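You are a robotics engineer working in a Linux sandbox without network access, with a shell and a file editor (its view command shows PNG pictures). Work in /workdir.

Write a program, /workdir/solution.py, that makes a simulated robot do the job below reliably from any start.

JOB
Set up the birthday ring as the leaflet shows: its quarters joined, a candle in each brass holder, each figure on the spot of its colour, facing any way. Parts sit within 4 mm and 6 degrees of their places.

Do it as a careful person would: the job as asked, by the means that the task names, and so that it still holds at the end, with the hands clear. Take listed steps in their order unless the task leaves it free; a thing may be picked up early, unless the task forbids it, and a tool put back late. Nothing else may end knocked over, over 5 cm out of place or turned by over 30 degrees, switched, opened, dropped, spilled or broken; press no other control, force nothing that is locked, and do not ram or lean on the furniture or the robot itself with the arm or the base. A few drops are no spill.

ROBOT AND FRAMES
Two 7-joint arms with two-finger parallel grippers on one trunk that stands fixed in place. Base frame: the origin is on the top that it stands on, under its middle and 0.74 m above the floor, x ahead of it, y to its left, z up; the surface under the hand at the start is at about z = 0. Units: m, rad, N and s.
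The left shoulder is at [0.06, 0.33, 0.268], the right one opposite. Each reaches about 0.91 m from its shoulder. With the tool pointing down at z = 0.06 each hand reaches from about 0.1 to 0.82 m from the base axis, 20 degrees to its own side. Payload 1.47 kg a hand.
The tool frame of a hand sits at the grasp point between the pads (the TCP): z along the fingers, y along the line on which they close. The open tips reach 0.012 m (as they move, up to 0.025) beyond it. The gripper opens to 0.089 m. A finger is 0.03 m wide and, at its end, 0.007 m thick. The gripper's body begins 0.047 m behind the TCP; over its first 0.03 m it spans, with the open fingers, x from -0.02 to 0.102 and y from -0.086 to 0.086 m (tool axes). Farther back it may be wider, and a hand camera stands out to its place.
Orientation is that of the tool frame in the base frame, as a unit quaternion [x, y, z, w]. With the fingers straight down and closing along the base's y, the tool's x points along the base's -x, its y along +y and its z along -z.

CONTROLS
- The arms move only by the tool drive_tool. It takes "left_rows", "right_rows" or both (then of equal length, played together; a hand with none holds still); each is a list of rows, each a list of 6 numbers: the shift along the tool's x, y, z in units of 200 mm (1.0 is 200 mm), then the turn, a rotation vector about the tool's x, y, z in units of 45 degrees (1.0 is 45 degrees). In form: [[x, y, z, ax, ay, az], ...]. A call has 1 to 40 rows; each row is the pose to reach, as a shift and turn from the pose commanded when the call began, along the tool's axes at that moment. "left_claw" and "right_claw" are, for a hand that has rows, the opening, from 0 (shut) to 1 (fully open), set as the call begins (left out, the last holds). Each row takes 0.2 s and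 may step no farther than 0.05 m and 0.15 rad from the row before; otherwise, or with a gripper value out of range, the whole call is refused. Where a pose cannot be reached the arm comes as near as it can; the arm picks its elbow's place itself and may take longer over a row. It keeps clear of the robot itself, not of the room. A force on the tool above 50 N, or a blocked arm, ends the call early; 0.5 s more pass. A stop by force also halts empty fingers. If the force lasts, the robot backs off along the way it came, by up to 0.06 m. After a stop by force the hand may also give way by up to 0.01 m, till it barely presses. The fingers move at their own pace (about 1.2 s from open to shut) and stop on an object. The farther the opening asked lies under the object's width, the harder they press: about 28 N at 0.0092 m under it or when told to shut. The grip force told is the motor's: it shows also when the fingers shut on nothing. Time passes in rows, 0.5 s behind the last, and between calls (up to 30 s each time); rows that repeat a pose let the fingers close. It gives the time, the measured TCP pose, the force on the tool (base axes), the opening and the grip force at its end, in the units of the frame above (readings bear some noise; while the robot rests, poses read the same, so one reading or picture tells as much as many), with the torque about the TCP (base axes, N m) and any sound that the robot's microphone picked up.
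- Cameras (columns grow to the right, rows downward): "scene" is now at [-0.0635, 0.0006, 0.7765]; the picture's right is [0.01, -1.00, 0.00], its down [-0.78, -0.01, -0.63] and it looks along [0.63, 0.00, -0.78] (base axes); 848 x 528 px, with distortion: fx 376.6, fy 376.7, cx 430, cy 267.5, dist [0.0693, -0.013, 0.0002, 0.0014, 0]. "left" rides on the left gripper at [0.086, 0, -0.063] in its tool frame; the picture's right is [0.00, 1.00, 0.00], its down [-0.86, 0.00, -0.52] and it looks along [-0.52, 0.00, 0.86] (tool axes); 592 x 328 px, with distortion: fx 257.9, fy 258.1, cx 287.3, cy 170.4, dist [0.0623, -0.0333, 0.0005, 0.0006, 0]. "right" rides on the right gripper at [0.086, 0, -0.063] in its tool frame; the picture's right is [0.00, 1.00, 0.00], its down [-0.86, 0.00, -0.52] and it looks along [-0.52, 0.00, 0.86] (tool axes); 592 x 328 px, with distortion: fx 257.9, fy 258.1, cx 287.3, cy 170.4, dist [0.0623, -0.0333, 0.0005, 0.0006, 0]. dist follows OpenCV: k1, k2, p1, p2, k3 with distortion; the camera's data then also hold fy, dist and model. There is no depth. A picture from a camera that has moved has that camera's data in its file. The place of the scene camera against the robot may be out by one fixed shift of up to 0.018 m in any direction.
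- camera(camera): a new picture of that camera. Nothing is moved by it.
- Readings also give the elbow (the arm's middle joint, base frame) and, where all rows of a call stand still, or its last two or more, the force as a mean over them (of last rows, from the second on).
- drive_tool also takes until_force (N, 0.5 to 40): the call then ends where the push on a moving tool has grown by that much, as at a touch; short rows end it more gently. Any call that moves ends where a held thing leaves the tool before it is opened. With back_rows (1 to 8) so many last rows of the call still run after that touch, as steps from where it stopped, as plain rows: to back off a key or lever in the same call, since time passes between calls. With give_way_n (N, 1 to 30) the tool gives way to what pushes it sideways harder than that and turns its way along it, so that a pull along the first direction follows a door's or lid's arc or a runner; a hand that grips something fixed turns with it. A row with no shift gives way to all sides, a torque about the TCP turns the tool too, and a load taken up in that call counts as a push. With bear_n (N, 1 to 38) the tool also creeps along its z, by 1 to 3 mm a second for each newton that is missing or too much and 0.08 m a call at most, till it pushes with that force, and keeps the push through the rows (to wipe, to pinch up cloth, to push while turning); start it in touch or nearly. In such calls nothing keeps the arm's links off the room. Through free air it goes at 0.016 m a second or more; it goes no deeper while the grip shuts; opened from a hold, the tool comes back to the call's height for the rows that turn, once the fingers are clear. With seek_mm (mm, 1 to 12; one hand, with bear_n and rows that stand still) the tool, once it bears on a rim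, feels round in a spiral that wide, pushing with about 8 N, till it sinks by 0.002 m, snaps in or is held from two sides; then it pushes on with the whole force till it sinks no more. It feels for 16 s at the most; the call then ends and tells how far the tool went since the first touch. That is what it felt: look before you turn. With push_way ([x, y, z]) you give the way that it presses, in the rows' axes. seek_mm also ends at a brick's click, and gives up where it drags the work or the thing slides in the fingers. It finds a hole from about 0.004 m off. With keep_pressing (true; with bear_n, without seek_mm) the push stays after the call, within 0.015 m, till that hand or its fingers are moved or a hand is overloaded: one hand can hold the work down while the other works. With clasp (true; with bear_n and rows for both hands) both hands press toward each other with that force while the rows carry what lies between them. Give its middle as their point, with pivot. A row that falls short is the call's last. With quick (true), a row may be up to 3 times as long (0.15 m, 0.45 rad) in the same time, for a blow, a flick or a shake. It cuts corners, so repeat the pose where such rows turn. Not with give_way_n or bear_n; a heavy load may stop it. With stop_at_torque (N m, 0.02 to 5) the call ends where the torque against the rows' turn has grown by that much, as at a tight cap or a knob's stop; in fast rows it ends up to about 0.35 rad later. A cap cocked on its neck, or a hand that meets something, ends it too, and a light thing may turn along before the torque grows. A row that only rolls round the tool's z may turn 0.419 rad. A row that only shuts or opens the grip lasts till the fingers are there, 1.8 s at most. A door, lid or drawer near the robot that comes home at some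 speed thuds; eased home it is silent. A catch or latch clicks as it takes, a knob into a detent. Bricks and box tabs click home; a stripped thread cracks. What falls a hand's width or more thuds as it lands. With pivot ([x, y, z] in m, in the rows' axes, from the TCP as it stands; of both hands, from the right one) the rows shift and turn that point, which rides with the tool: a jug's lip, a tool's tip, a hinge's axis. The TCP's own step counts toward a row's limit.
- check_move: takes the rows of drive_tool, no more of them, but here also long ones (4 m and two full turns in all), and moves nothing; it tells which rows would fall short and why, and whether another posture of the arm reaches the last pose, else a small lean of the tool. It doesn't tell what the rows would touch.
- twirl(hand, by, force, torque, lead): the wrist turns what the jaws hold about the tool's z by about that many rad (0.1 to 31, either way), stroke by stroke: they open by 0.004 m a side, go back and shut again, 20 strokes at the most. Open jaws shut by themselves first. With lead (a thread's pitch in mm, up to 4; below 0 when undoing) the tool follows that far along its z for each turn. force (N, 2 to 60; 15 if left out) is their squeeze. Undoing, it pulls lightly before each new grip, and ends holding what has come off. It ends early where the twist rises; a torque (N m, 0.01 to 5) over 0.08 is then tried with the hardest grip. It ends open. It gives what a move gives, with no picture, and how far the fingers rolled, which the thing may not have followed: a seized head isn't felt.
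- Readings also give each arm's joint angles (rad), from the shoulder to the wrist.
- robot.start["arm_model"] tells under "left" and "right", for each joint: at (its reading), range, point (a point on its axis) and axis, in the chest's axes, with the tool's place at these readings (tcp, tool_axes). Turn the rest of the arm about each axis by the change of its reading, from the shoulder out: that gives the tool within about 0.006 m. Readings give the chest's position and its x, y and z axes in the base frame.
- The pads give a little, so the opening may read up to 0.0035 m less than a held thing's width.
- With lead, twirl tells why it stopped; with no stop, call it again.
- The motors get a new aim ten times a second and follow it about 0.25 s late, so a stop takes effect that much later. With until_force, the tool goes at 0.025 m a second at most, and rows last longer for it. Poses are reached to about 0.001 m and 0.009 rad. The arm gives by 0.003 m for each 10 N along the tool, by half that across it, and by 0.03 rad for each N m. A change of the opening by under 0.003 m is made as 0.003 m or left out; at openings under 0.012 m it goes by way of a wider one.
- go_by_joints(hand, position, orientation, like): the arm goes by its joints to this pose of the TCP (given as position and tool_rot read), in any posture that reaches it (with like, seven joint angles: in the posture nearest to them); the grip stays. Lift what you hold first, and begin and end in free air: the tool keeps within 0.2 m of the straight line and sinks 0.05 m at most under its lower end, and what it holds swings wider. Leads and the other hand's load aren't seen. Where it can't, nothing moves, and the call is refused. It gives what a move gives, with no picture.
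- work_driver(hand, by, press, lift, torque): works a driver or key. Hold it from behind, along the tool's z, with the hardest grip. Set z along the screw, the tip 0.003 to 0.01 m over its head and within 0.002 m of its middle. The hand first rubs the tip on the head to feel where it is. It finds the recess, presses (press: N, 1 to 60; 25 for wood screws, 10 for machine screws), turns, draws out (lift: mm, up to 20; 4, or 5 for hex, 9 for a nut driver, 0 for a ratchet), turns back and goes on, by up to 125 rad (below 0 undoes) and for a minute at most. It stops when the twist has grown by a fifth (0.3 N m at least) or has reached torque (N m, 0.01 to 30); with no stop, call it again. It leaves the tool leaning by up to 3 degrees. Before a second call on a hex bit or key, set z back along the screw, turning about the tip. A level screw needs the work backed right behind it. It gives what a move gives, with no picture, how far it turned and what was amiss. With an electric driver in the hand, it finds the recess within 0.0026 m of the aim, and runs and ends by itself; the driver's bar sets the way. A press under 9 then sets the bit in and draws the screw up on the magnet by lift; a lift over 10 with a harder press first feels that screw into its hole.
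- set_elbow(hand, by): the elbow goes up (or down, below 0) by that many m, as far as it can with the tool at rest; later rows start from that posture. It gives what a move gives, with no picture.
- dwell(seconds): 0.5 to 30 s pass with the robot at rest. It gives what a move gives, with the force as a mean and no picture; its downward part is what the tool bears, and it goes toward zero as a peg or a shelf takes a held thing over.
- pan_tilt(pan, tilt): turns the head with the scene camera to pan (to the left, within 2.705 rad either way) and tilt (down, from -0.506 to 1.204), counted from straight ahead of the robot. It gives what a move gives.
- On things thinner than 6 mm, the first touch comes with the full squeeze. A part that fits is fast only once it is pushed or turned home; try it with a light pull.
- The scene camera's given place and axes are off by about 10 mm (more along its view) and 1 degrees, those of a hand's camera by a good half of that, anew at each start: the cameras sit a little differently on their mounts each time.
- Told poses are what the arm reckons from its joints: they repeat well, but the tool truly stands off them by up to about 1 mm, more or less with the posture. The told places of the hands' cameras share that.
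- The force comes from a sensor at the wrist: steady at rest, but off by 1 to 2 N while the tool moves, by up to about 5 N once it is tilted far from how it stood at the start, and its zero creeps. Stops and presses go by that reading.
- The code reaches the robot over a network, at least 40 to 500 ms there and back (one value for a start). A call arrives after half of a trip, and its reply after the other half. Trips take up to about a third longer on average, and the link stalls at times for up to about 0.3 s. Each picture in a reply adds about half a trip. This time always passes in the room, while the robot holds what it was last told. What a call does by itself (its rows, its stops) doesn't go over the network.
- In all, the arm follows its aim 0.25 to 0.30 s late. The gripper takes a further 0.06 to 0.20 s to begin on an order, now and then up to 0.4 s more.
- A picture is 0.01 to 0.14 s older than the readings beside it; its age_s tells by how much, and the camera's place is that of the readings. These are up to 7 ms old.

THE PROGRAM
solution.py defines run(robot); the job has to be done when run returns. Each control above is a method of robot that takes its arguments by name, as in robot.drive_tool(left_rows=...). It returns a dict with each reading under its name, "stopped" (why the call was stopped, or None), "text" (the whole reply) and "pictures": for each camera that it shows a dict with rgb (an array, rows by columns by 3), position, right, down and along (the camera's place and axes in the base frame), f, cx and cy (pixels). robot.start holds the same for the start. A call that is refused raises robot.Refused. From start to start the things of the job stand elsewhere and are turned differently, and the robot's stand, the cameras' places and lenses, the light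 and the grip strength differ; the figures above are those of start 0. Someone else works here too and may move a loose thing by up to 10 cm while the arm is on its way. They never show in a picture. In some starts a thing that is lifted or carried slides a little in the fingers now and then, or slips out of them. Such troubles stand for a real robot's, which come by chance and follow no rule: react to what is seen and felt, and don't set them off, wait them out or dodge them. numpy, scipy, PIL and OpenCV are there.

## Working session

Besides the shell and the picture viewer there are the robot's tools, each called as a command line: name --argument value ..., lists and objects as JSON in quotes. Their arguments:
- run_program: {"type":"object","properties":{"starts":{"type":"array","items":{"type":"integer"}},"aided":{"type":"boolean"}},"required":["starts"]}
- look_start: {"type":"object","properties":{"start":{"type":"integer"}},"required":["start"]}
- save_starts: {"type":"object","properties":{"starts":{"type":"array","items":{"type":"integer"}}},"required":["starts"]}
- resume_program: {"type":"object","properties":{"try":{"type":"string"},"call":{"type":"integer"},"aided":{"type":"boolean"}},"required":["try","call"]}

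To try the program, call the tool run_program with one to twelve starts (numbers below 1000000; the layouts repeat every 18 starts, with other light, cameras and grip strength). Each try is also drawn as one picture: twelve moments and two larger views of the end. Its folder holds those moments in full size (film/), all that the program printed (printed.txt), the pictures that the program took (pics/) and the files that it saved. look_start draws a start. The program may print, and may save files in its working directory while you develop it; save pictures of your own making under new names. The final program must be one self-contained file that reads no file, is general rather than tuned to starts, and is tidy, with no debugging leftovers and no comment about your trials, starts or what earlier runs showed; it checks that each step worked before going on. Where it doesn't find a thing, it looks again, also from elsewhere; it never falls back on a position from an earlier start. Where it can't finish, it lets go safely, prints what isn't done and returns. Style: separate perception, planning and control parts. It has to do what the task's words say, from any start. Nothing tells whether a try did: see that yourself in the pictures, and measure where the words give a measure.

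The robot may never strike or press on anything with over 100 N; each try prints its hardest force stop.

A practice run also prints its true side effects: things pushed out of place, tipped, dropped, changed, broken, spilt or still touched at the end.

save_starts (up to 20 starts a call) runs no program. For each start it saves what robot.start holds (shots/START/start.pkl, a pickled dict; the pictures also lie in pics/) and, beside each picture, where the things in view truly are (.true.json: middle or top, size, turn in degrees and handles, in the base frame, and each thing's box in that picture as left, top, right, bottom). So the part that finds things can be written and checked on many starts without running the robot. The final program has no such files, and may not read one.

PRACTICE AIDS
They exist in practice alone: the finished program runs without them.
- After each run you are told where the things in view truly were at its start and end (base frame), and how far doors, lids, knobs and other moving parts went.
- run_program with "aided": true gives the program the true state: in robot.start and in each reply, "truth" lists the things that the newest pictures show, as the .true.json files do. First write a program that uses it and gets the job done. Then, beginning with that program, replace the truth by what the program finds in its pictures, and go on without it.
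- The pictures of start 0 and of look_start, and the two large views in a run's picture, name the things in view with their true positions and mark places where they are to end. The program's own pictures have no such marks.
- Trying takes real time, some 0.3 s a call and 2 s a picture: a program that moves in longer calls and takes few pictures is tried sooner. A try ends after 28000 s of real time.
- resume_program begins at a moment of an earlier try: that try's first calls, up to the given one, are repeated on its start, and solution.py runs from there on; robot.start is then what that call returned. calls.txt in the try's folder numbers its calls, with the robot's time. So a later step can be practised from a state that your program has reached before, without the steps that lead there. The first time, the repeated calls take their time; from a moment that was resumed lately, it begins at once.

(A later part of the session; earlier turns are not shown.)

```bash
cd /workdir && cat src/k_arm.py && cat src/i_plan.py
```

```text
# =============================================================================
# Control: the arms
# =============================================================================

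PARKING = {"left": pose((0.44, 0.40, 0.32), tool_axes(0)), "right": pose((0.50, -0.42, 0.30), tool_axes(0))}
# The force that counts as a touch, that with which pegs are pressed, and how far the arm sags by each newton.
TOUCH, PRESS, SAG = 4.0, 5.0, 0.5 * MM


class Mishap(Exception):
    """Something is not as it was expected, so the scene has to be looked at and planned anew."""


class Arm:
    """Moves one hand to poses in the base frame and takes its pictures."""

    def __init__(self, robot, side):
        self.robot, self.side, self.reading = robot, side, robot.start
        self.kinematics = Kinematics(robot.start["arm_model"][side], robot.start["chest position"])
        self.camera = Camera()
        self.told_aim = self.told
        self.parked = False
        self.view = None
        self.load = self.grasp = None

    def read(self, name):
        return np.array(self.reading[f"{self.side}_{name}"])

    @property
    def told(self):
        return pose(self.read("position"), Rotation.from_quat(self.read("tool_rot")).as_matrix())

    @property
    def T(self):
        return shifted(self.told, self.camera.offset)

    @property
    def aim(self):
        return shifted(self.told_aim, self.camera.offset)

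    @property
    def joints(self):
        return self.read("joint angles")

    @property
    def gap(self):
        return float(self.read("finger_gap"))

    def drive(self, poses, gap=None, **options):
        """Plays poses as rows of one call; returns whether the hand got to the last."""
        steps = [inverse(self.aim) @ T for T in poses]
        options[f"{self.side}_rows"] = [
            [*(step[:3, 3] / 0.2).tolist(), *(rotation_vector(step[:3, :3]) / (45 * DEG)).tolist()]
            for step in steps]
        if gap is not None:
            options[f"{self.side}_claw"] = float(np.clip(gap / MAX_GAP, 0, 1))
        return self._note(self.robot.drive_tool(**options), poses[-1])

    def _note(self, reading, goal):
        """Takes in the reply to a move; returns whether the hand got to the goal."""
        self.reading, self.parked = reading, False
        text = self.reading["text"]
        arrived = not (self.reading["stopped"] or "out of reach" in text or "leant on" in text)
        self.kinematics.margin += 1 * MM * ("upper arm leant on" in text)
        self.told_aim = shifted(goal, -self.camera.offset)
        if not arrived or np.linalg.norm((self.told_aim - self.told)[:3, 3]) > 2.5 * MM:
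            self.told_aim = self.told
        if self.load and self.gap < self.grasp.width - 6 * MM:
            load, self.load = self.load, None
            load.T = self.T @ inverse(self.grasp.T)
            load.forget()
            raise Mishap(f"the {load.kind} slipped out of the fingers")
        return arrived

    def go(self, corners, step=0.04, **options):
        """Goes through poses on straight lines; returns whether the hand got to the last."""
        poses = [T for start, end in zip([self.aim, *corners], corners) for T in line(start, end, step)]
        return all(self.drive(poses[start:start + 20], **options) for start in range(0, len(poses), 20))

    def sweep(self, postures, end):
        """Goes by the joints through postures, the last of which is that of a pose; returns whether it got there."""
        steps = [joints for start, corner in zip([self.joints, *postures], postures)
                 if corner is postures[-1] or np.abs(corner - start).max() > 0.01
                 for joints in self.kinematics.between(start, corner, 0.5)]
        goals = [self.kinematics.forward(joints)[0] for joints in steps[:-1]] + [end]
        return all(self._step(joints, goal) for joints, goal in zip(steps, goals))

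    def _step(self, joints, goal):
        try:
            reading = self.robot.go_by_joints(
                hand=self.side, position=(goal[:3, 3] - self.camera.offset).tolist(), like=joints.tolist(),
                orientation=Rotation.from_matrix(goal[:3, :3]).as_quat().tolist())
        except self.robot.Refused:
            return self.go([goal], 0.08, until_force=10)
        return self._note(reading, goal)

    def feel(self, corners, step=0.04, force=TOUCH):
        """Goes slowly through poses and stops at a touch; returns whether there was none."""
        return self.go(corners, step=step, until_force=force)

    def press(self, rows, **options):
        """Lets the hand sink till it bears on something, and eases off there."""
        down = -UP @ self.aim[:3, :3]
        self.drive([self.aim] * rows, bear_n=PRESS, push_way=down.tolist(), **options)
        self.told_aim = self.told
        if not self.reading["stopped"]:
            self.told_aim = shifted(self.told, -PRESS * SAG * UP)

    def set_gap(self, gap):
        self.drive([self.aim], gap)

    def look(self):
        picture = self.robot.camera(camera=self.side)["pictures"][self.side]
        self.view = View(picture, self.camera, self.told, self.gap)
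        if self.load:
            self.load.T = self.view.tool @ inverse(self.grasp.T)
        return self.view


class Pilot:
    """Takes the hands through the free space of the scene, one at a time."""

    def __init__(self, robot, scene):
        self.scene = scene
        self.arms = self.left, self.right = Arm(robot, "left"), Arm(robot, "right")

    def travel(self, arm, end, gap=None, posture=None):
        """Parks the other hand and brings this one to a pose and an opening."""
        for other in self.arms:
            if other is not arm:
                self.park(other)
        self._travel(arm, end, gap, posture)

    def park(self, arm):
        if not arm.parked:
            self._travel(arm, PARKING[arm.side])
            arm.parked = True

    def _travel(self, arm, end, gap=None, posture=None):
        around = Surroundings(self.scene, [arm.load])
        posture = around.posture(arm.kinematics, end) if posture is None else posture
        for attempt in range(0 if posture is None else 4):
            if attempt:
                self._draw_back(arm, gap)
            carried = [(hand_shape(round(arm.gap / MM)), np.eye(4))]
            if arm.load:
                carried.append((arm.load.shape, inverse(arm.grasp.T)))
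            route = find_route(around, arm.kinematics, arm.joints, posture, carried)
            if route:
                if not arm.sweep(route, end):
                    raise Mishap(f"the {arm.side} hand was stopped on its way")
                if gap and abs(gap - arm.gap) > 2 * MM:
                    arm.set_gap(gap)
                return
        raise Mishap(f"there is no free way for the {arm.side} hand")

    @staticmethod
    def _draw_back(arm, gap):
        """Frees a hand that is hemmed in: up a little, towards the shoulder, and with the fingers nearer."""
        if arm.aim[2, 3] < 0.25:
            arm.feel([shifted(arm.aim, polar(-0.015, arm.kinematics.heading(arm.aim[:3, 3])) + 0.03 * UP)])
        if gap and gap < arm.gap:
            arm.set_gap(gap)


# =============================================================================
# Planning: where the parts go and how they get there
# =============================================================================

REGRASP_COST, FAILURE_COST = 1.5, 1.5


@dataclass(eq=False)
class Seat:
    """A place for a part: its pose, in its hosts' frames if it has any, and how deep it sinks in."""
    fits: list
    depth: float = 0
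    final: bool = False
    cost: float = 0

    @property
    def hosts(self):
        return [host for host, _ in self.fits if host]

    @property
    def T(self):
        poses = [host.T @ local if host else local for host, local in self.fits]
        if len(poses) == 1:
            return pose(poses[0][:3, 3], rot_z(yaw_of(poses[0]))) if self.final else poses[0]
        own, wanted = self._joints(poses)
        axes = rot_z(np.arctan2(*np.subtract(*wanted)[1::-1]) - np.arctan2(*np.subtract(*own)[1::-1]))
        return pose(wanted.mean(0) - axes @ own.mean(0), axes)

    def _joints(self, poses):
        """A quarter's joints with its hosts: in its own frame, and where the hosts want them."""
        own = np.array([polar(RING_MIDDLE, -yaw_of(local) / 2) for _, local in self.fits])
        return own, np.array([apply(T, joint) for T, joint in zip(poses, own)])

    def misfit(self, part):
        """How far a part is off this seat: sideways, upwards and by its turn."""
        own, wanted = np.zeros((1, 3)), self.T[None, :3, 3]
        height, turn = part.T[2, 3] - self.T[2, 3], tilt_of(part.T)
        if part.kind in QUARTERS:
            if self.hosts:
                own, wanted = self._joints([host.T @ local for host, local in self.fits])
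            height = apply(part.T, [polar(RING_MIDDLE, end * DEG) for end in (-45, 45)])[:, 2].max()
            turn = max(turn, abs(wrap(yaw_of(part.T) - yaw_of(self.T))))
        return np.linalg.norm((apply(part.T, own) - wanted)[:, :2], axis=1).max(), height, turn


def seats_for(scene, part, site):
    """The places in the ring that are ready to take a part."""
    placed = [other for other in scene.parts if other.placed and other is not part]
    if part.kind in QUARTERS:
        turns = [(host, wrap(QUARTERS[part.kind][0] - QUARTERS[host.kind][0]))
                 for host in placed if host.kind in QUARTERS]
        fits = [(host, pose(axes=rot_z(turn))) for host, turn in turns if abs(turn) < 2]
        if fits:
            return [Seat(fits, RING_HEIGHT, True)]
        return [Seat([(None, site)], 0, True)] if part.kind == "blue" else []
    if part.kind == "candle":
        seats = [Seat([(host, pose(HOLES["holder"][0]))], HOLDER_HEIGHT - CANDLE_SEAT, True)
                 for host in placed if host.kind == "holder"]
    else:
        seats = [Seat([(host, pose(hole))], PEG_LENGTH, True) for host in placed if host.kind in QUARTERS
                 for hole, spot in zip(HOLES[host.kind], (*QUARTERS[host.kind][1:], None))
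                 if spot == FIGURES.get(part.kind)]
    return [seat for seat in seats if not any(
        other.kind == part.kind and np.linalg.norm(other.T[:3, 3] - seat.T[:3, 3]) < 0.02 for other in placed)]


@dataclass
class Move:
    """A planned pick and place."""
    part: Part
    arm: "Arm"
    grasp: Grasp
    pick: Access
    seat: Seat
    release: Access
    cost: float

    @property
    def blockers(self):
        return self.pick.blockers + self.release.blockers

    @property
    def low_points(self):
        """Points of the part and of the hand where they pass so low that other parts could be in the way."""
        probes = np.concatenate([self.grasp.hand.probes, apply(inverse(self.grasp.T), self.part.shape.probes)])
        points = np.concatenate([apply(T, probes) for T in self.pick.way + self.release.way])
        return points[points[:, 2] < 0.115]


class Planner:
    """Chooses the ring's site and, for each part, the arm, the grasp and the next place."""

    def __init__(self, scene, arms):
        self.scene, self.arms, self.site = scene, arms, None
        self.failed_picks = []

    def choose_site(self):
        """Sets the ring's pose: clear of the furniture, in reach of both arms, with little to move."""
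        scene = self.scene
        floor = Floor(scene, scene.parts)
        cells = np.argwhere(np.kron((floor.room > RING_OUTER - 0.02) & (floor.level == 0), np.ones((8, 8))))
        places = np.c_[(cells + 0.5) * floor.CELL / 8 + floor.corner, np.zeros(len(cells))]
        costs = np.zeros(len(places))
        for name, wish in (("peg board", 0.02), ("quarter board", 0.015), ("leaflet", 0.05)):
            if scene.furniture[name].T is not None:
                gaps = np.linalg.norm(scene.furniture[name].offsets(places), axis=1) - RING_OUTER
                costs += 3 * np.maximum(1 - gaps / wish, 0) ** 2 + 10 * np.maximum(1 - gaps / (6 * MM), 0) ** 2
        for arm in self.arms:
            reach = np.linalg.norm((places - arm.kinematics.shoulder)[:, :2], axis=1) + RING_MIDDLE
            costs += (np.maximum(reach - 0.64, 0) / 0.04) ** 2
        sites, left = [], np.argsort(costs)
        while len(left) and len(sites) < 10 * len(SPINS):
            place = places[left[0]]
            sites += [(costs[left[0]] + self._site_cost(shifted(spin, place)), shifted(spin, place)) for spin in SPINS]
            left = left[np.linalg.norm(places[left] - place, axis=1) > 0.011]
        self.site = min(sites, key=lambda pair: pair[0])[1] if sites else None

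    def adopt_site(self, blue):
        """Takes the blue quarter's pose as the site if it lies there or is joined; returns whether it did."""
        own = pose(blue.T[:3, 3] * (1, 1, 0), rot_z(yaw_of(blue.T)))
        shift, turn = difference(self.site, blue.T, blue.middle)
        joined = any(part.T is not None and difference(own @ pose(axes=rot_z(QUARTERS[part.kind][0])),
                                                       part.T, part.middle)[0] < 8 * MM
                     for part in self.scene.parts if part.kind in ("red", "green"))
        if joined or (shift < 6 * MM and turn < 3 * DEG):
            self.site = own
        return self.site is own

    def _site_cost(self, site):
        """What hinders the quarters at a site; only the first of them can be set close to the tall peg board."""
        cost, gone, in_way, board = 0, [], set(), self.scene.furniture["peg board"]
        for kind, (turn, *_) in QUARTERS.items():
            gone += self.scene.of_kind(kind)
            around, T = Surroundings(self.scene, gone), site @ pose(axes=rot_z(turn))
            grasp = min(grasps_of(kind)[0], key=lambda grasp: grasp.cost + grasp.T[2, 2])
            gaps = around.measure(shape_of(kind), T, {}, only_loose=True)
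            around.measure(hand_shape(round(grasp.opening / MM), True), T @ grasp.T, gaps)
            in_way |= {thing for thing, gap in gaps.items() if gap < 3 * MM and thing.kind not in FURNITURE}
            cost += min(3, crowding({thing: gap for thing, gap in gaps.items() if thing not in in_way}, 8 * MM)[0])
            if kind != "blue" and board.T is not None:
                gap = np.linalg.norm(board.offsets(apply(T, shape_of(kind).corners)), axis=1).min()
                cost += (4 if kind == "yellow" else 2) * max(0, 1 - gap / 0.01)
        return cost + sum(3 if thing.kind in QUARTERS else 1.5 * thing.upright for thing in in_way)

    def best_move(self, part, seats, budget=np.inf):
        """The cheapest way to take a part to one of the seats in one grasp; None if there is none."""
        around, (grasps, local) = Surroundings(self.scene, [part]), grasps_of(part.kind)
        tools, best = levelled(part) @ local, None
        if not seats:
            return None
        at_end = lean_costs(seats[0].T @ local)
        base = np.array([grasp.cost for grasp in grasps]) + lean_costs(tools)
        base[tools[:, 2, 3] + 0.023 * tools[:, 2, 2] - 0.0135 * np.abs(tools[:, 2, 0]) < 1 * MM] = np.inf
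        base += FAILURE_COST * sum(np.abs((tools - failed) * (1, 1, 1, 20)).max((1, 2)) < 0.4
                                   for failed in self.failed_picks) ** 2
        costs = np.array([base + arm_costs(arm, tools) for arm in self.arms])
        floor, crowded = min(seat.cost for seat in seats), {}
        for flat in np.argsort(costs + at_end, axis=None):
            which, index = np.unravel_index(flat, costs.shape)
            arm, grasp, spent = self.arms[which], grasps[index], costs[which, index]
            limit = best.cost - 0.6 if best else budget
            if not spent + at_end[index] + floor < limit:
                break
            left = limit - spent
            pick = find_access(around, arm.kinematics, tools[index], grasp, part.shape, left - at_end[index] - floor)
            if not pick:
                continue
            pick.cost += hiding_cost(around, tools[index], part.middle)
            found = self.best_release(around, arm, part, grasp, seats, left - pick.cost, crowded)
            if found:
                seat, release, cost = found
                best = Move(part, arm, grasp, pick, seat, release, spent + pick.cost + cost)
        return best

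    def best_release(self, around, arm, part, grasp, seats, budget=np.inf, crowded=None):
        """The cheapest seat for a held part: the seat, the way to it and their cost; or None."""
        crowded = {} if crowded is None else crowded
        spins = SPINS if part.kind not in QUARTERS and tilt_of(seats[0].T) < 0.1 else SPINS[:1]
        tools = np.concatenate([seat.T @ spins @ grasp.T for seat in seats])
        costs = np.repeat([seat.cost for seat in seats], len(spins)) + lean_costs(tools) + arm_costs(arm, tools)
        best = None
        for index in np.argsort(costs)[:400]:
            seat = seats[index // len(spins)]
            limit = best[2] - 0.3 if best else budget
            if costs[index] >= limit:
                break
            left = limit - costs[index]
            if seat not in crowded:
                crowded[seat] = crowding(around.measure(part.shape, seat.T, {}, only_loose=True), 4 * MM)
            extra, blockers = crowded[seat]
            release = find_access(around, arm.kinematics, tools[index], grasp, part.shape, left - extra)
            if release:
                release.blockers += blockers
                extra += hiding_cost(around, tools[index], seat.T[:3, 3] + seat.depth * UP, seat.hosts)
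                if release.cost + extra < left:
                    best = seat, release, costs[index] + release.cost + extra
        return best

    def resting_seats(self, part, attitude, yaws, keep_off=NOWHERE, count=16):
        """Roomy level spots for a part in an attitude, clear of the given points and of the ring's site."""
        poses, room = Floor(self.scene, [part], keep_off).spots(part.shape, attitude, yaws)
        middles = poses[:, :3, :3] @ part.shape.middle + poses[:, :3, 3]
        standing = tilt_of(pose(axes=attitude)) < 0.1
        wish = 0.025 if part.kind in QUARTERS else 0.05 if standing else 0.07
        costs = 2 * np.maximum(0, 1 - room / wish) ** 2 + np.where(room < 8 * MM, np.inf, 0)
        costs += np.linalg.norm(middles - part.middle, axis=1) + np.maximum(0.38 - middles[:, 0], 0) * 25
        left_reach, right_reach = (np.linalg.norm((middles - arm.kinematics.shoulder)[:, :2], axis=1)
                                   for arm in self.arms)
        costs += (np.maximum(np.minimum(left_reach, right_reach) - 0.62, 0) / 0.06) ** 2
        if standing:
            outline = part.shape.probes[::1 + len(part.shape.probes) // 60]
            points = outline @ poses[:, :3, :3].transpose(0, 2, 1) + poses[:, None, :3, 3] - self.site[:3, 3]
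            costs += 4 * (np.linalg.norm(points[..., :2], axis=2).min(1) < RING_OUTER + 0.02)
            costs += 3 * (part.kind == "candle")
        chosen = []
        for index in np.argsort(costs)[:3000]:
            apart = np.linalg.norm(middles[chosen] - middles[index], axis=1) > 0.05
            if np.isfinite(costs[index]) and len(chosen) < count and (
                    apart | (np.abs(poses[chosen, :3, :3] - poses[index, :3, :3]).max((1, 2)) > 0.3)).all():
                chosen.append(index)
        return [Seat([(None, poses[index])], cost=costs[index]) for index in chosen]

    def standing_seats(self, part, keep_off=NOWHERE, count=16):
        """Free places where a part can stand; a candle is safest in a hole of the peg board."""
        if part.kind in QUARTERS:
            yaws = yaw_of(part.T) + np.arange(12) * 30 * DEG
            return self.resting_seats(part, np.eye(3), yaws, keep_off, 2 * count)
        seats, board = self.resting_seats(part, np.eye(3), [0], keep_off, count), self.scene.furniture["peg board"]
        if part.kind == "candle" and board.T is not None:
            taken = np.concatenate([keep_off, *(apply(other.T, other.shape.probes) for other in self.scene.parts
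                                                if other.T is not None and other is not part)])
            for hole in HOLES["peg board"]:
                room = np.linalg.norm((taken - apply(board.T, hole))[:, :2], axis=1).min(initial=1)
                if room > 0.025:
                    seats.append(Seat([(board, pose(hole))], PEG_LENGTH, cost=0.05 / room))
        return sorted(seats, key=lambda seat: seat.cost)

    def set_aside(self, part, keep_off=NOWHERE):
        """The next move on a part's way to stand upright at a free place, or None."""
        best = self.best_move(part, self.standing_seats(part, keep_off), np.inf if part.upright else 12)
        if part.upright or part.kind in QUARTERS or (best and best.cost < 8):
            return best
        attitude = lying_attitude(part.kind, levelled(part))
        stops = [seat for yaw in np.arange(8) * 45 * DEG for seat in self.resting_seats(part, attitude, [yaw], count=4)]
        return self.by_way_of(part, stops, lambda: self.standing_seats(part, keep_off), best) or best

    def by_way_of(self, part, stops, goals, rival):
        """A move to that stop from which a part gets to its goals best; None if the rival move is better."""
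        origin, scored = part.T, []
        for stop in stops:
            part.T = stop.T
            after = self.best_move(part, goals(), min([14] + [other.cost + 0.5 for other in scored]))
            part.T = origin
            if after:
                scored.append(Seat(stop.fits, stop.depth, cost=after.cost + stop.cost / 3))
        return self.best_move(part, scored, rival.cost - REGRASP_COST if rival else np.inf)

    def way_into(self, arm, tool):
        """A free way for an arm and its load into a tool pose, or None."""
        access = find_access(Surroundings(self.scene, [arm.load]), arm.kinematics, tool, arm.grasp, arm.load.shape)
        return access.way if access and not access.blockers else None

    def plan_rest(self, arm):
        """A free spot for what an arm holds, standing or else lying, and the way to it; or None."""
        part = arm.load
        part.T = arm.aim @ inverse(arm.grasp.T)
        around, choices = Surroundings(self.scene, [part]), [self.standing_seats(part, count=30)]
        if part.kind not in QUARTERS:
            yaws = np.arange(8) * 45 * DEG
            choices.append(self.resting_seats(part, lying_attitude(part.kind, part.T), yaws, count=30))
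        for seats in filter(None, choices):
            found = self.best_release(around, arm, part, arm.grasp, seats, BLOCKER_COST + 2)
            if found and not found[1].blockers:
                return found[:2]
        return None

    def next_move(self, part):
        """The next move on a part's way into the ring: there at once, or first upright or to a better place."""
        seats = seats_for(self.scene, part, self.site)
        if not seats:
            return None
        if not part.upright:
            return self.set_aside(part) or self.best_move(part, seats)
        direct = self.best_move(part, seats)
        if direct and (part.kind not in QUARTERS or direct.cost < 5):
            return direct
        stops = self.standing_seats(part, apply(part.T, part.shape.probes), 6)
        return self.by_way_of(part, stops, lambda: seats, direct) or direct


def lying_attitude(kind, T):
    """How a part lies on a level place, with that side up which is the upper one in a pose."""
    if kind in FIGURES:
        return rot_x(np.copysign(95 * DEG, T[2, 1]))
    return rot_y(-(77 if kind == "holder" else 90) * DEG) @ rot_z(-np.arctan2(T[2, 1], T[2, 0]))


def arm_costs(arm, tools):
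    """Small costs for rolling the wrist far and for changing arms; infinite where it can't reach."""
    away = tools[:, :3, 3] - arm.kinematics.shoulder
    wrist = np.linalg.norm(away - 0.25 * tools[:, :3, 2], axis=1)
    azimuth = np.arctan2(tools[:, 0, 1], -tools[:, 1, 1])
    roll = np.abs(wrap(azimuth - np.arctan2(away[:, 1], away[:, 0])))
    return np.where(wrist < 0.73, 0.12 * roll + 0.4 * arm.parked + np.maximum(wrist - 0.66, 0) * 15, np.inf)


def hiding_cost(around, tool, point, hosts=()):
    """A cost if a part other than the hosts would stand between a point and the camera of a hand above a pose."""
    sight = np.linspace(point, apply(shifted(tool, 0.03 * UP), CAMERA_PLACE), 30)[3:]
    return 0.7 * any(part.kind not in QUARTERS and part not in hosts
                     and part.shape.distance(apply(inverse(part.T), sight)) < 4 * MM for part in around.parts)
```

```bash
cd /workdir && cat src/h_space.py && cat src/a_head.py
```

```text
# =============================================================================
# Planning: free space
# =============================================================================

LEAST_GAP = 1.5 * MM
FOREARM_ROOM, ELBOW_ROOM = 0.068, 0.013
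BLOCKER_COST = 8
# What is let fall within this distance of the table's edge may go over it.
BRINK = 0.08


class Surroundings:
    """Distances from a moving shape to the things of a scene."""

    def __init__(self, scene, without=()):
        self.table = scene.furniture["table"]
        things = scene.things(without)
        self.fixed = [(thing, inverse(thing.T)) for thing in things if thing.kind in FURNITURE]
        self.parts = [thing for thing in things if thing.kind not in FURNITURE]
        self.points = [apply(part.T, part.shape.probes) for part in self.parts]
        self.middles = np.array([part.middle for part in self.parts]).reshape(-1, 3)
        self.radii = np.array([part.shape.radius for part in self.parts])

    def measure(self, shape, T, gaps, far=0.02, only_loose=False):
        """Lowers each thing's entry in gaps to its distance from the shape."""
        local, found = inverse(T), {}
        near = shape.solid_distances(apply(local, self.middles)).min(1) < self.radii + far
        for index in np.flatnonzero(near):
            if not (only_loose and self.parts[index].placed):
                found[self.parts[index]] = shape.distance(apply(local, self.points[index]), far)
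        if not only_loose:
            points = apply(T, shape.probes)
            found[self.table] = points[:, 2].min()
            for thing, own in self.fixed:
                found[thing] = thing.shape.distance(apply(own, points), far)
        for thing, gap in found.items():
            gaps[thing] = min(gap, gaps.get(thing, far))
        return gaps

    def measure_arm(self, kinematics, joints, gaps):
        """Lowers the furniture's entries in gaps to their distances from an arm's links."""
        upper_arm, forearm = kinematics.links(joints)
        for thing, own in self.fixed:
            gap = thing.shape.box_distance(apply(own, forearm)) - FOREARM_ROOM
            if thing.kind == "leaflet":
                edges = apply(inverse(upper_arm) @ thing.T, thing.shape.probes)
                gap = min(gap, upper_arm_shape().distance(edges) - kinematics.margin)
            gaps[thing] = min(gap, gaps.get(thing, gap))
        return gaps

    def elbow_room(self, kinematics, joints):
        """How far an arm's links are from the furniture; far below nil if the joints are strained."""
        if joints is None or not kinematics.at_ease(joints, 0.2):
            return -1
        return min(self.measure_arm(kinematics, joints, {}).values())

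    def posture(self, kinematics, T):
        """The joints for a pose, with the elbow swung aside if the furniture is near; None if there are none."""
        plain = kinematics.posture(T)
        if plain is None or self.elbow_room(kinematics, plain) >= ELBOW_ROOM:
            return plain
        rolled = [kinematics.rolled(T, plain, plain[2] + roll) for roll in (0, -0.3, 0.3, -0.6, 0.6)]
        return max(rolled, key=lambda joints: min(self.elbow_room(kinematics, joints), ELBOW_ROOM) // MM)


def crowding(gaps, wish):
    """The cost of coming nearer to things than wished, and the loose parts that would be hit."""
    cost, blockers = 0, []
    for thing, gap in gaps.items():
        if gap >= LEAST_GAP:
            cost += (0.3 if thing.kind == "table" else 2) * max(0, 1 - gap / wish) ** 2
        elif thing.kind in FURNITURE or thing.placed:
            return np.inf, []
        else:
            cost += BLOCKER_COST * (1.5 if thing.kind == "candle" else 1)
            blockers.append(thing)
    return cost, blockers


def elbow_cost(room):
    """The cost of bringing an arm's links near the furniture; it is steep, as their shape is only roughly known."""
    return 7 * max(0, 1 - room / ELBOW_ROOM) ** 2 if room > LEAST_GAP else np.inf


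@dataclass
class Access:
    """Tool poses from where a part is taken or released out into the open, and the arm's joints there."""
    way: list
    posture: np.ndarray
    cost: float
    blockers: list


def find_access(around, kinematics, tool, grasp, shape, budget=np.inf):
    """The cheapest way into a tool pose and out again, with the part or without; None if too dear."""
    def measure(T, gaps, lifted):
        around.measure(grasp.hand, T, gaps)
        if lifted:
            near = around.measure(shape, T @ inverse(grasp.T), {})
            gaps.update({thing: min(gap + 3 * MM, gaps.get(thing, 1)) for thing, gap in near.items()})
        return crowding(gaps, 8 * MM)[0] < budget

    def play(T):
        """The room between the empty hand and the part where that rests."""
        return grasp.hand.distance(apply(inverse(T) @ tool @ inverse(grasp.T), shape.probes))

    first, gaps = [shifted(tool, rise * UP) for rise in (0, 0.012, 0.024)], {}
    if not measure(tool, gaps, False):
        return None
    joints = around.posture(kinematics, tool)
    if joints is None:
        return None
    room = around.elbow_room(kinematics, joints)
    if not (elbow_cost(room) < budget and measure(first[1], gaps, False) and measure(first[2], gaps, True)):
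        return None
    home, inward = polar(-0.3, kinematics.heading(tool[:3, 3])), -unit(around.table.offsets(tool[:3, 3], BRINK))
    best = None
    for extra, direction in ((0, UP + inward), (0, UP + inward / 2), (0, UP),
                             (0.1, UP - tool[:3, 2]), (0.2, UP + home), (0.2, -tool[:3, 2]))[0 if inward.any() else 2:]:
        way, along = first + [shifted(first[-1], unit(direction) * 0.018 * k) for k in (1, 2, 3, 4)], dict(gaps)
        extra += 8 * np.linalg.norm(around.table.offsets(way[-1][:3, 3], BRINK))
        if best and best.cost <= crowding(gaps, 8 * MM)[0] + elbow_cost(room) + extra:
            continue
        if min(map(play, line(way[2], way[-1], 6 * MM))) < min(play(way[2]), FINGER_PLAY) - 0.5 * MM:
            continue
        top = kinematics.solve(way[-1], joints)
        extra += elbow_cost(min(room, around.elbow_room(kinematics, top)))
        if extra < budget and all(measure(T, along, True) for T in way[3:]):
            cost, blockers = crowding(along, 8 * MM)
            if cost + extra < (best.cost if best else budget):
                best = Access(way, top, cost + extra, blockers)
    return best


def find_route(around, kinematics, start, end, carried):
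    """Postures that lead from one to another clear of the scene, with the joints moving evenly; or None.

    carried lists the shapes that move along, each with its pose in the tool frame.
    """
    def measure(joints, gaps):
        tool = kinematics.forward(joints)[0]
        for shape, local in carried:
            around.measure(shape, tool @ local, gaps)
        return around.measure_arm(kinematics, joints, gaps)

    def raised(joints, height):
        """The posture with the arm tipped back at the shoulder till the tool is about so high."""
        tool = kinematics.forward(joints)[0][:3, 3]
        return joints - np.eye(7)[1] * max(0, height - tool[2]) / np.linalg.norm(tool - kinematics.shoulder)

    def cost_of(corners):
        gaps = {}
        for first, last in zip([start] + corners, corners):
            for joints in kinematics.between(first, last, 0.025):
                measure(joints, gaps)
            cost, blockers = crowding(gaps, 18 * MM)
            if blockers or cost >= best[0]:
                return np.inf
        return cost

    hub = (start[0] + end[0]) / 2, 0.15, 0, 1.75, 0, 1.25
    detours = [[]] + [[raised(start, height), raised(end, height)] for height in (0.16, 0.2, 0.25, 0.3)]
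    for height in (0.2, 0, 0.3):
        turning = [np.r_[hub, joints[6]] for joints in (start, end)]
        detours.append([raised(start, height), *turning, raised(end, height)])
    best = np.inf, None
    for index, corners in enumerate(detours):
        if best[0] <= 0.15 * (index + 1):
            break
        best = min(best, (cost_of(corners + [end]) + 0.15 * index, corners + [end]), key=lambda pair: pair[0])
    return best[1]


def find_viewpoints(around, kinematics, view, point, count):
    """Tool poses from which a camera, of which a view is given, sees a point from several sides."""
    heading, found = kinematics.heading(point), []
    for roll in np.arange(-140, 141, 20) * DEG:
        for height, back in ((0.15, 0), (0.19, 0), (0.16, 0.05), (0.2, 0.09), (0.2, -0.07), (0.26, 0.15)):
            T = pose(np.r_[point[:2], height] - polar(back, heading), tool_axes(heading + roll))
            joints = around.posture(kinematics, T) if view.would_frame(T, point) else None
            if (elbow_cost(around.elbow_room(kinematics, joints)) < 1
                    and min(around.measure(hand_shape(89), T, {}).values()) > 0.015):
                found.append(T)
                break
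    picks = np.unique((np.arange(count) + 0.5) * len(found) // count) if found else []
    return [found[int(index)] for index in picks]


class Floor:
    """A map of the level places on the table and on the quarters' board, and of the room round them."""
    CELL = 4 * MM

    def __init__(self, scene, without=(), keep_off=NOWHERE):
        self.corner = WORK_AREA[0, :2] - 0.02
        size = np.int32((WORK_AREA[1, :2] + 0.02 - self.corner) / self.CELL)
        self.level = np.full(size, -1, np.float32)
        levels = {"table": 0, "quarter board": BOARD_HEIGHT}
        for thing in sorted([scene.furniture["table"], *scene.things(without)],
                            key=lambda thing: levels.get(thing.kind, 1)):
            for corners in thing.shape.solid_corners:
                cells = (apply(thing.T, corners)[:, 1::-1] - self.corner[::-1]) / self.CELL
                cv2.fillConvexPoly(self.level, cv2.convexHull(np.int32(cells)), levels.get(thing.kind, -1))
        self.level[self.cells(keep_off)] = self.level[[0, -1]] = self.level[:, [0, -1]] = -1
        self.room = sum(ndimage.distance_transform_edt(self.level == np.float32(level))
                        for level in levels.values()) * self.CELL

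    def cells(self, points):
        index = np.clip(np.int32((points[..., :2] - self.corner) / self.CELL), 0, np.array(self.level.shape) - 1)
        return index[..., 0], index[..., 1]

    def spots(self, shape, attitude, yaws):
        """Resting poses of a shape all over the level places, and the room round each."""
        places = np.argwhere(self.room[::5, ::5] > 0.02) * 5 * self.CELL + self.corner
        turns = np.array([rot_z(yaw) @ attitude for yaw in yaws])
        outline = shape.probes[::1 + len(shape.probes) // 60] - shape.middle
        room = self.room[self.cells(places[:, None, None] + (outline @ turns.transpose(0, 2, 1))[..., :2])]
        poses = np.tile(np.eye(4), (len(places), len(turns), 1, 1))
        poses[..., :3, :3] = turns
        poses[..., :2, 3] = places[:, None] - (turns @ shape.middle)[:, :2]
        poses[..., 2, 3] = self.level[self.cells(places)][:, None] - (shape.corners @ attitude[2]).min()
        return poses.reshape(-1, 4, 4), room.min(2).ravel()
"""Sets up the wooden birthday ring in the order of its leaflet.

The file has five parts: geometry (models of the parts and of the robot),
perception (colours, pose fitting, search), planning (grasps, free space, the
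ring's site), control (guarded moves, pick, insert) and the job itself.
Lengths are in metres and angles in radians, but outlines are given in mm.
"""
import itertools
from dataclasses import dataclass, field
from functools import lru_cache

import cv2
import numpy as np
from scipy import ndimage
from scipy.spatial import ConvexHull
from scipy.spatial.transform import Rotation

MM = 1e-3
DEG = np.pi / 180
UP = np.array([0.0, 0.0, 1.0])
NOWHERE = np.empty((0, 3))
```

```bash
cd /workdir && grep -n "class Kinematics" -A 130 src/b_geom.py; ls; ls runs 2>/dev/null | tail -5
```

```text
439:class Kinematics:
440-    """One arm's joints, from the model that the robot tells."""
441-    LEVERS = np.array([0.6, 0.6, 0.45, 0.5, 0.3, 0.3, 0.18])
442-
443-    def __init__(self, model, chest):
444-        self.zero = np.array(model["at"])
445-        self.limits = np.array(model["range"])
446-        self.points = np.array(model["point"]) + chest
447-        self.axes = unit(model["axis"])
448-        self.tool = pose(np.array(model["tcp"]) + chest,
449-                         Rotation.from_matrix(np.array(model["tool_axes"]).T).as_matrix())
450-        self.shoulder, self.sense = self.points[0], np.sign(self.axes[0, 2])
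451-        self.margin = 1.5 * MM
452-
453-    def forward(self, joints):
454-        """The tool's pose, and a point on each joint's axis and that axis."""
455-        turn, shift = np.eye(3), np.zeros(3)
456-        points, axes = np.empty((7, 3)), np.empty((7, 3))
457-        for index, change in enumerate(joints - self.zero):
458-            points[index], axes[index] = turn @ self.points[index] + shift, turn @ self.axes[index]
459-            turn = turn @ rotation(self.axes[index] * change)
460-            shift = points[index] - turn @ self.points[index]
461-        return pose(shift, turn) @ self.tool, points, axes
462-
463-    def heading(self, position):
464-        return np.arctan2(*(position - self.shoulder)[1::-1])
465-
466-    def solve(self, T, joints, swivel=1.0):
467-        """The nearest joints that reach a pose, as the arm picks them, or None; swivel weighs the upper arm's roll."""
468-        joints = np.array(joints, float)
469-        for _ in range(30):
470-            reached, points, axes = self.forward(joints)
471-            turn = cv2.Rodrigues(T[:3, :3] @ reached[:3, :3].T)[0].ravel()
472-            error = np.r_[T[:3, 3] - reached[:3, 3], 0.3 * turn]
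473-            if np.abs(error).max() < 3e-4:
474-                return joints
475-            jacobian = np.c_[np.cross(axes, reached[:3, 3] - points), 0.3 * axes].T
476-            jacobian[:, 2] *= swivel
477-            step = jacobian.T @ np.linalg.solve(jacobian @ jacobian.T + 2e-4 * np.eye(6), error)
478-            step[2] *= swivel
479-            joints += step * min(1, 0.5 / np.abs(step).max())
480-        return None
481-
482-    def posture(self, T):
483-        """The plain, elbow-up joints for a pose, or None where they come near a limit."""
484-        heading = self.heading(T[:3, 3])
485-        azimuth, lean = azimuth_and_lean(T)
486-        roll = wrap(azimuth - heading)
487-        joints = np.array([self.sense * heading, 0.3, 0, 1.9, 0, 0.95, -self.sense * roll])
488-        steps = 1 + int(np.linalg.norm(lean) / (20 * DEG))
489-        for share in np.arange(1, steps + 1) / steps:
490-            axes = tool_axes(azimuth, share * lean)
491-            # The wrist's place is kept while the tool is leant, so that no step is out of reach.
492-            position = T[:3, 3] + 0.25 * (axes[:, 2] - T[:3, 2])
493-            joints = self.solve(pose(position, axes), joints, 0.3)
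494-            if joints is None:
495-                return None
496-        return joints if self.at_ease(joints, 0.25) else None
497-
498-    def rolled(self, T, joints, roll):
499-        """The joints for a pose with the upper arm at a given roll, which swings the elbow aside; or None."""
500-        return self.solve(T, np.r_[joints[:2], roll, joints[3:]], 0)
501-
502-    def at_ease(self, joints, margin):
503-        """Whether all joints keep this far from their limits and the elbow from being stretched."""
504-        room = np.minimum(joints - self.limits[:, 0], self.limits[:, 1] - joints)
505-        return room.min() > margin and joints[3] > 0.4 + margin
506-
507-    def links(self, joints):
508-        """The upper arm's pose, and points along the forearm and the wrist."""
509-        tool, points, axes = self.forward(joints)
510-        along, inward, flange = unit(points[2] - points[1]), self.sense * axes[1], apply(tool, (0, 0, -0.21))
511-        return (pose(points[1], np.c_[along, inward, np.cross(along, inward)]),
512-                np.concatenate([np.linspace(points[3], points[5], 8), np.linspace(points[5], flange, 3)]))
513-
514-    def between(self, start, end, step):
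515-        """Postures in even steps from one to another, each of which moves the hand by about so much."""
516-        count = 1 + int(np.linalg.norm((end - start) * self.LEVERS) / step)
517-        return np.linspace(start, end, count + 1)[1:]
bak
boot.py
build.py
cal0.pkl
cal0.py
cal1.pkl
cal1.py
cals.pkl
core.py
dev.py
dv.py
e1.py
endpics.py
log.txt
meas.py
mk_arm.py
mont.py
pics
pv.py
rec.py
replay.py
run_survey.py
runs
shots
sm.py
solution.py
src
start0
sub.py
t1.py
t10.py
t11.py
t12.py
t13.py
t14.py
t15.py
t16.py
t17.py
t18.py
t19.py
t2.py
t20.py
t21.py
t22.py
t23.py
t24.py
t25.py
t26.py
t27.py
t28.py
t29.py
t3.py
t30.py
t31.py
t32.py
t33.py
t34.py
t35.py
t36.py
t37.py
t38.py
t39.py
t4.py
t40.py
t41.py
t42.py
t43.py
t44.py
t45.py
t46.py
t47.py
t48.py
t49.py
t5.py
t6.py
t7.py
t8.py
t9.py
t_all.sh
t_cal.py
t_find.py
t_leaf.py
t_model.py
t_plan.py
t_planall.sh
train.py
util.py
v
x_arm.py
x_cnt.py
x_exit.py
x_ins.py
x_lean.py
026_start123
026_start125
027_start111
028_start111
029_start111
```

```bash
cd /workdir && cat src/n_job.py; cat sm.py; cat rec.py; cat endpics.py
```

```text
# =============================================================================
# The job
# =============================================================================

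STEPS = (("blue",), ("red", "green"), ("yellow",), ("holder",), ("star", "boat", "tree", "lighthouse"),
         ("house", "four", "heart", "fish"), ("candle",))
# How far a part may be off its seat, sideways, upwards and by its turn: to count as
# sitting in it at all, and to be left as it is.
SEATED = (6 * MM, 5 * MM, 12 * DEG)
NEAT = {"quarter": (2 * MM, 3.5 * MM, 1.2 * DEG), "peg": (4 * MM, 3.5 * MM, 6 * DEG)}
MOST_TRIES, MOST_INSPECTIONS = 12, 12


class Job:
    """Works through the leaflet's steps, always from what the cameras last showed."""

    def __init__(self, robot):
        self.scene = Scene()
        self.pilot = Pilot(robot, self.scene)
        self.lookout = Lookout(self.pilot, self.scene)
        self.planner = Planner(self.scene, self.pilot.arms)
        self.handler = Handler(self.pilot, self.planner, self.scene)
        self.tries = dict.fromkeys(self.scene.parts, 0)
        self.redone = dict.fromkeys(self.scene.parts, 0)
        self.missing, self.inspections = set(), 0

    def build(self):
        self.lookout.first_survey()
        self.take_stock()
        while self.inspections < MOST_INSPECTIONS:
            move = self.choose_move()
            if not move:
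                self.inspect()
                move = self.choose_move()
                if not move:
                    break
            settled = [part for part in self.scene.parts if part.placed and part is not move.part]
            self.attempt(move)
            self.take_stock([move.part] if move.part.kind in QUARTERS else [])
            if not all(part.placed for part in settled):
                self.inspect()

    def inspect(self):
        """Looks at the whole ring and takes stock of it afresh."""
        self.inspections, self.missing = self.inspections + 1, set()
        self.lookout.inspect(self.planner.site)
        self.take_stock(self.scene.parts)

    def attempt(self, move):
        """Carries out a move and clears up after a mishap."""
        self.tries[move.part] += 1
        try:
            if self.handler.take(move):
                self.handler.put(move.arm, move.seat, move.release)
        except Mishap as mishap:
            print(f"Trouble: {mishap}.")
            self.planner.failed_picks.append(move.pick.way[0])
            point = move.arm.aim[:3, 3] * (1, 1, 0)
            self.free_hand(move.arm)
            if not set(self.scene.lost()) - self.missing:
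                self.lookout.search_near(point)

    def free_hand(self, arm):
        try:
            if arm.load:
                self.handler.set_down(arm)
        except Mishap as mishap:
            print(f"Trouble: {mishap}.")

    def find_lost(self):
        """Searches for lost things: where they were last seen, then everywhere."""
        for wide in (False, True, False, True):
            lost = [thing for thing in self.scene.lost() if thing not in self.missing]
            if lost and wide:
                self.lookout.search_everywhere()
            for thing in [] if wide else lost:
                if thing.T is None and thing.last_seen is not None:
                    self.lookout.search_near(thing.last_seen * (1, 1, 0))
        self.missing = set(self.scene.lost())

    def take_stock(self, doubted=()):
        """Works out which parts are in their places; the doubted ones have to sit neatly."""
        self.find_lost()
        scene, planner = self.scene, self.planner
        for part in scene.parts:
            part.placed = False
        blue = scene.of_kind("blue")[0]
        if planner.site is None or (blue.T is not None and not planner.adopt_site(blue)):
            planner.choose_site()
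        for part in (part for step in STEPS for part in scene.parts if part.kind in step and part.T is not None):
            seats = seats_for(scene, part, planner.site)
            misfits = [np.abs(seat.misfit(part)) for seat in seats]
            part.placed = any((misfit < SEATED).all() for misfit in misfits)
            if part.placed and part in doubted and self.redone[part] < 2 and not scene.riders(part):
                neat = NEAT["quarter" if part.kind in QUARTERS else "peg"]
                part.placed = part is blue or any((misfit < neat).all() for misfit in misfits)
                self.redone[part] += not part.placed
            if not part.placed:
                scene.settle(part)
            elif part.kind == "holder":
                # Brass is hard to tell from wax and yellow wood, so the hole tells a holder's pose best.
                part.T = seats[np.argmin([misfit[0] for misfit in misfits])].T

    def choose_move(self):
        """The next move: lying parts are stood up while there is room, then come the leaflet's steps."""
        open_parts = [part for part in self.scene.parts
                      if part.T is not None and not part.placed and self.tries[part] < MOST_TRIES]
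        if not any(part.placed for part in self.scene.parts):
            lying = [part for part in open_parts if not part.upright]
            move = self.cheapest(lying, self.planner.set_aside)
            if move:
                return move
        for step in STEPS:
            move = self.cheapest([part for part in open_parts if part.kind in step], self.planner.next_move)
            if move:
                return move
        return None

    def cheapest(self, parts, plan):
        """The cheapest of the parts' moves or, if something is in its way, the move that clears that."""
        moves = []
        for move in filter(None, map(plan, parts)):
            moves.append(move)
            if move.cost < 3:
                break
        for move in sorted(moves, key=lambda move: move.cost):
            keep_off = []
            while move and move.blockers and len(keep_off) < 4:
                blocker = move.blockers[0]
                keep_off.append(move.low_points)
                move = self.tries[blocker] < MOST_TRIES and self.planner.set_aside(blocker, np.concatenate(keep_off))
            if move and not move.blockers:
                return move
        return None

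    def finish(self):
        """Frees the hands, takes them clear and tells what isn't done."""
        for arm in self.pilot.arms if self.scene.things() else ():
            self.free_hand(arm)
            try:
                self.pilot.park(arm)
            except Mishap as mishap:
                print(f"Trouble: {mishap}.")
        undone = [part.kind + (" quarter" if part.kind in QUARTERS else "")
                  for part in self.scene.parts if not part.placed]
        print("Not in place: " + ", ".join(undone) + "." if undone else "The birthday ring is set up.")


def run(robot):
    job = Job(robot)
    try:
        job.build()
    except (Mishap, robot.Refused) as reason:
        print(f"Cannot go on: {reason}.")
    job.finish()
"""python sm.py RUNPREFIX... : condensed logs"""
import sys,glob,re,os
for d in sorted(x for a in sys.argv[1:] for x in glob.glob(f'/workdir/runs/{a}*')):
    print('==',os.path.basename(d)); f=d+'/log.txt' if os.path.exists(d+'/log.txt') else d+'/printed.txt'; last=''; move=''; seen=set()
    for l in open(f):
        l=re.sub(r'  +',' ',l.rstrip()).replace('[ ','[').replace(' ]',']')
        if 'MOVE' in l:
            move=l
            if 'FINAL' not in l or re.search(r'lean[3-9]\d',l): print(l); move=''
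            continue
        if '!!' in l:
            l=re.sub(r'(\| )?hardest press of base.*','',l) if 'hardest' in seen else l
            if 'hardest' in l: seen.add('hardest')
            if l.rstrip().endswith('!!') or ('a touch' in l and 'leant' not in l and '-v' not in sys.argv): continue
        m=re.search(r'lower (\S+) of (\d+)',l)
        if any(k in l for k in('Trouble','!!','FIND','gone','LOST','INSPECT','None','Not in','Cannot','Traceback','Error','calls,','seek')) or (m and (float(m[1])>4 or float(m[1])<-3)):
            if move: print(move); move=''
            print('   ',l[:230])


# ---- development instrumentation ----
import time as _time, pickle as _pickle, traceback as _tb
np.set_printoptions(precision=4, suppress=True, linewidth=200)
_STATE = None
def _strip(r): return dict(r, pictures={c: {k: v for k, v in p.items() if k != 'rgb'} for c, p in r.get('pictures', {}).items()})
def _snap(job):
    sc = job.scene
    return dict(call=len(_R.log) - 1, start=_strip(_R.start), site=job.planner.site, things=[(t.T, t.placed) for t in (*sc.furniture.values(), *sc.parts)],
                arms=[(a.parked, a.told_aim, a.camera.correction, a.camera.offset, a.camera.gain, a.camera.mount) for a in job.pilot.arms])
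def _restore(job):
    sc = job.scene; job.planner.site = _STATE['site']
    for t, row in zip((*sc.furniture.values(), *sc.parts), _STATE['things']): t.T, t.placed = row
    for a, row in zip(job.pilot.arms, _STATE['arms']):
        a.parked, a.told_aim, a.camera.correction, a.camera.offset, a.camera.gain, m = row; a.camera.mounts = [m] * 30; a.look()
class Recorder:
    def __init__(s, robot):
        s.robot, s.start, s.Refused, s.snaps, s.first = robot, robot.start, robot.Refused, [], 0
        if _STATE:
            s.start = dict(_STATE['start'], **robot.dwell(seconds=0.5)); s.first = _STATE['call'] + 1
        s.log = [None] * s.first + [('start', {}, _strip(s.start))]
    def __getattr__(s, name):
        def call(**kw):
            try:
                r = getattr(s.robot, name)(**kw)
            except s.Refused as e:
                s.log.append((name, kw, str(e))); _p('    !! refused', name, str(e)[:300]); raise
            s.log.append((name, kw, _strip(r)))
            t = r.get('text', '')
            if name != 'camera':
                odd = [l for l in t.split('\n') if not l.startswith(('time', 'left', 'right', 'chest', 'head')) and 'as much as was asked' not in l and 'since the first touch' not in l]
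                if odd: _p('    !!', ' | '.join(odd)[:400])
            return r
        return call
    def save(s):
        _pickle.dump(s.log, open('rec.pkl', 'wb')); _pickle.dump(s.snaps, open('snaps.pkl', 'wb'))
_R = None
_LOG = open('log.txt', 'w')
import builtins as _b
def print(*a): _b.print(*a); _b.print(*a, file=_LOG, flush=True)
def _p(*a): _b.print(f'[{len(_R.log) - 1}]', *a, file=_LOG, flush=True)
def _d(T):
    az, le = azimuth_and_lean(T); return f'{T[:3,3].round(3)} az{az/DEG:.0f} lean{np.linalg.norm(le)/DEG:.0f}'
def _m(v): return '(' + ' '.join(f'{x:.1f}' for x in v) + ')'
def _delta(A, B, p):
    D = B @ inverse(A); return _m((apply(D, p) - p) * 1000) + _m(rotation_vector(D[:3, :3]) / DEG)
def _wrap(owner, name):
    def deco(f):
        old = owner[name] if isinstance(owner, dict) else getattr(owner, name)
        static = not isinstance(owner, dict) and isinstance(owner.__dict__[name], staticmethod)
        new = lambda *a, **k: f(old, *a, **k)
        if isinstance(owner, dict): owner[name] = new
        else: setattr(owner, name, staticmethod(new) if static else new)
    return deco
@_wrap(Job, 'build')
def _(old, job):
    if _STATE: job.lookout.first_survey = lambda: _restore(job)
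    old(job)
@_wrap(Job, 'attempt')
def _(old, job, m):
    _R.snaps.append(_snap(job))
    a = m.arm; e = a.read('elbow') - a.kinematics.shoulder; h = a.kinematics.heading(a.T[:3, 3])
    _p(f'MOVE {m.part.kind} {a.side[0]} c{m.cost:.1f} (g{m.grasp.cost:.1f} p{m.pick.cost:.1f} r{m.release.cost:.1f}) w{m.grasp.width*1000:.0f} {_d(m.pick.way[0])} -> {_d(m.release.way[0])}', 'FINAL' if m.seat.final else f'tilt{tilt_of(m.seat.T)/DEG:.0f}', f't={max(x.reading["time_s"] for x in job.pilot.arms):.0f}')
    old(job, m)
    if m.seat.final and m.part.T is not None and all(h.T is not None for h in m.seat.hosts): _p('    misfit', _m(np.array(m.seat.misfit(m.part)) * (1000, 1000, 1 / DEG)))
@_wrap(Scene, 'refit')
def _(old, sc, part, views, wanted):
    T, mid = part.T, part.middle; old(sc, part, views, wanted)
    if part.T is None: _p('    refit', part.kind, 'LOST')
    elif part.T is T: wanted and _p('    refit', part.kind, 'unseen')
    elif wanted or difference(T, part.T, mid)[0] > 0.002: _p('    refit', part.kind, _delta(T, part.T, mid), f'{agreement(views, part.shape, part.T, sc.known([part])):.2f}')
@_wrap(Scene, 'update')
def _(old, sc, *a):
    g = old(sc, *a)
    if g: _p('    gone', [(p.kind, p.last_seen.round(3)) for p in g])
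    return g
@_wrap(Arm, 'sweep')
def _(old, a, postures, end):
    n, t = len(_R.log), a.reading['time_s']; r = old(a, postures, end); e = np.abs(a.joints - postures[-1]).max()
    _p(f'    sweep {a.side[0]} {len(postures)}/{len(_R.log) - n} {a.reading["time_s"] - t:.1f}s', a.joints.round(2), _delta(end, a.T, end[:3, 3]), f'!! joints off {e:.2f}' * int(e > 0.15))
    return r
@_wrap(Pilot, '_draw_back')
def _(old, a, gap):
    _p('    !! draw back', a.side, _d(a.T)); old(a, gap)
@_wrap(Arm, 'press')
def _(old, a, rows, **k):
    T = a.T; old(a, rows, **k); _p('    press', *k, _m((a.T - T)[:3, 3] @ np.c_[T[:3, 0], T[:3, 1], UP] * 1000), f'{difference(T, a.T, UP)[1]/DEG:.1f}deg F{_m(a.read("ft_force"))}')
@_wrap(Job, 'inspect')
def _(old, job):
    _p('INSPECT'); old(job); sc = job.scene
    _p('    ring', ' '.join(p.kind[:4] + _m(min((np.array(s.misfit(p)) * (1000, 1000, 1 / DEG) for s in seats_for(sc, p, job.planner.site)), key=lambda m: m[0], default=())) for p in sc.parts if p.T is not None and p.placed))
Part.score = 1
@_wrap(Scene, '_best_candidate')
def _(old, sc, search, thing, effort):
    r = old(sc, search, thing, effort); thing.score = r[0]; return r
@_wrap(Scene, 'find')
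def _(old, sc, views, *a):
    things = sc.lost(); t = _time.time(); old(sc, views, *a)
    _p(f'FIND {len(views)} views {_time.time()-t:.0f}s', ' '.join(f'{p.kind}:{p.score:.2f}' + (f'@{p.middle.round(3)}/{tilt_of(p.T)/DEG:.0f}' if p.T is not None and len(things) < 8 else '') for p in things if p.score < 0.72 or len(things) < 8))
@_wrap(globals(), 'fit_held')
def _(old, view, shape, held, trust, occ):
    r = old(view, shape, held, trust, occ)
    _p('    held', None if r is None else _delta(held, r, np.array([0, 0, .018])) + f' {agreement([view], shape, view.tool @ r, occ):.2f}')
    return r
@_wrap(Handler, '_lower')
def _(old, self, arm, seat, tool, attempt):
    h = old(self, arm, seat, tool, attempt)
    _p(f'    lower {h*1000:.1f} of {seat.depth*1000:.0f} gap {arm.gap} off', _m((arm.T - tool)[:3, 3] @ tool[:3, :2] * 1000))
    return h
@_wrap(Handler, '_draw_off_board')
def _(old, self, arm, seat, height):
    T = arm.T; r = old(self, arm, seat, height)
    _p(f'    !! draw off at {height*1000:.1f}', r, _m((arm.T - T)[:3, 3] * 1000), _m(arm.read("ft_force")))
    return r
@_wrap(Arm, 'look')
def _(old, arm):
    v = old(arm); v.index = len(_R.log) - 1; v.aim = arm.aim; _VIEWS.append(v.index); return v
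_VIEWS = []
_run = run
def run(robot):
    global _R
    _R = Recorder(robot); t = _time.time()
    try: _run(_R)
    except Exception: print(_tb.format_exc())
    finally:
        print(f'{len(_R.log)} calls, {len(_VIEWS)} pictures, {_time.time()-t:.0f}s real, cpu {_time.process_time():.0f}s')
        if not getattr(type(robot), 'replay', False): _R.save()
import cv2,glob,sys,numpy as np,json
run=sys.argv[1]; lo,hi=int(sys.argv[2]),int(sys.argv[3]); out=sys.argv[4]
ds=sorted(glob.glob(f'runs/{run}_start*'),key=lambda d:int(d.split('start')[1]))[lo:hi]
rows=[]
for d in ds:
    fs=sorted(glob.glob(d+'/pics/*right.png'),key=lambda f:int(f.split('/')[-1].split('_')[0]))[-5:]
    ims=[cv2.imread(f) for f in (fs[0],fs[2],fs[4])]
    im=np.hstack(ims); cv2.putText(im,d.split('start')[1],(6,24),0,0.9,(0,0,0),4); cv2.putText(im,d.split('start')[1],(6,24),0,0.9,(255,255,255),2); rows.append(im)
cv2.imwrite(out,np.vstack(rows))
```

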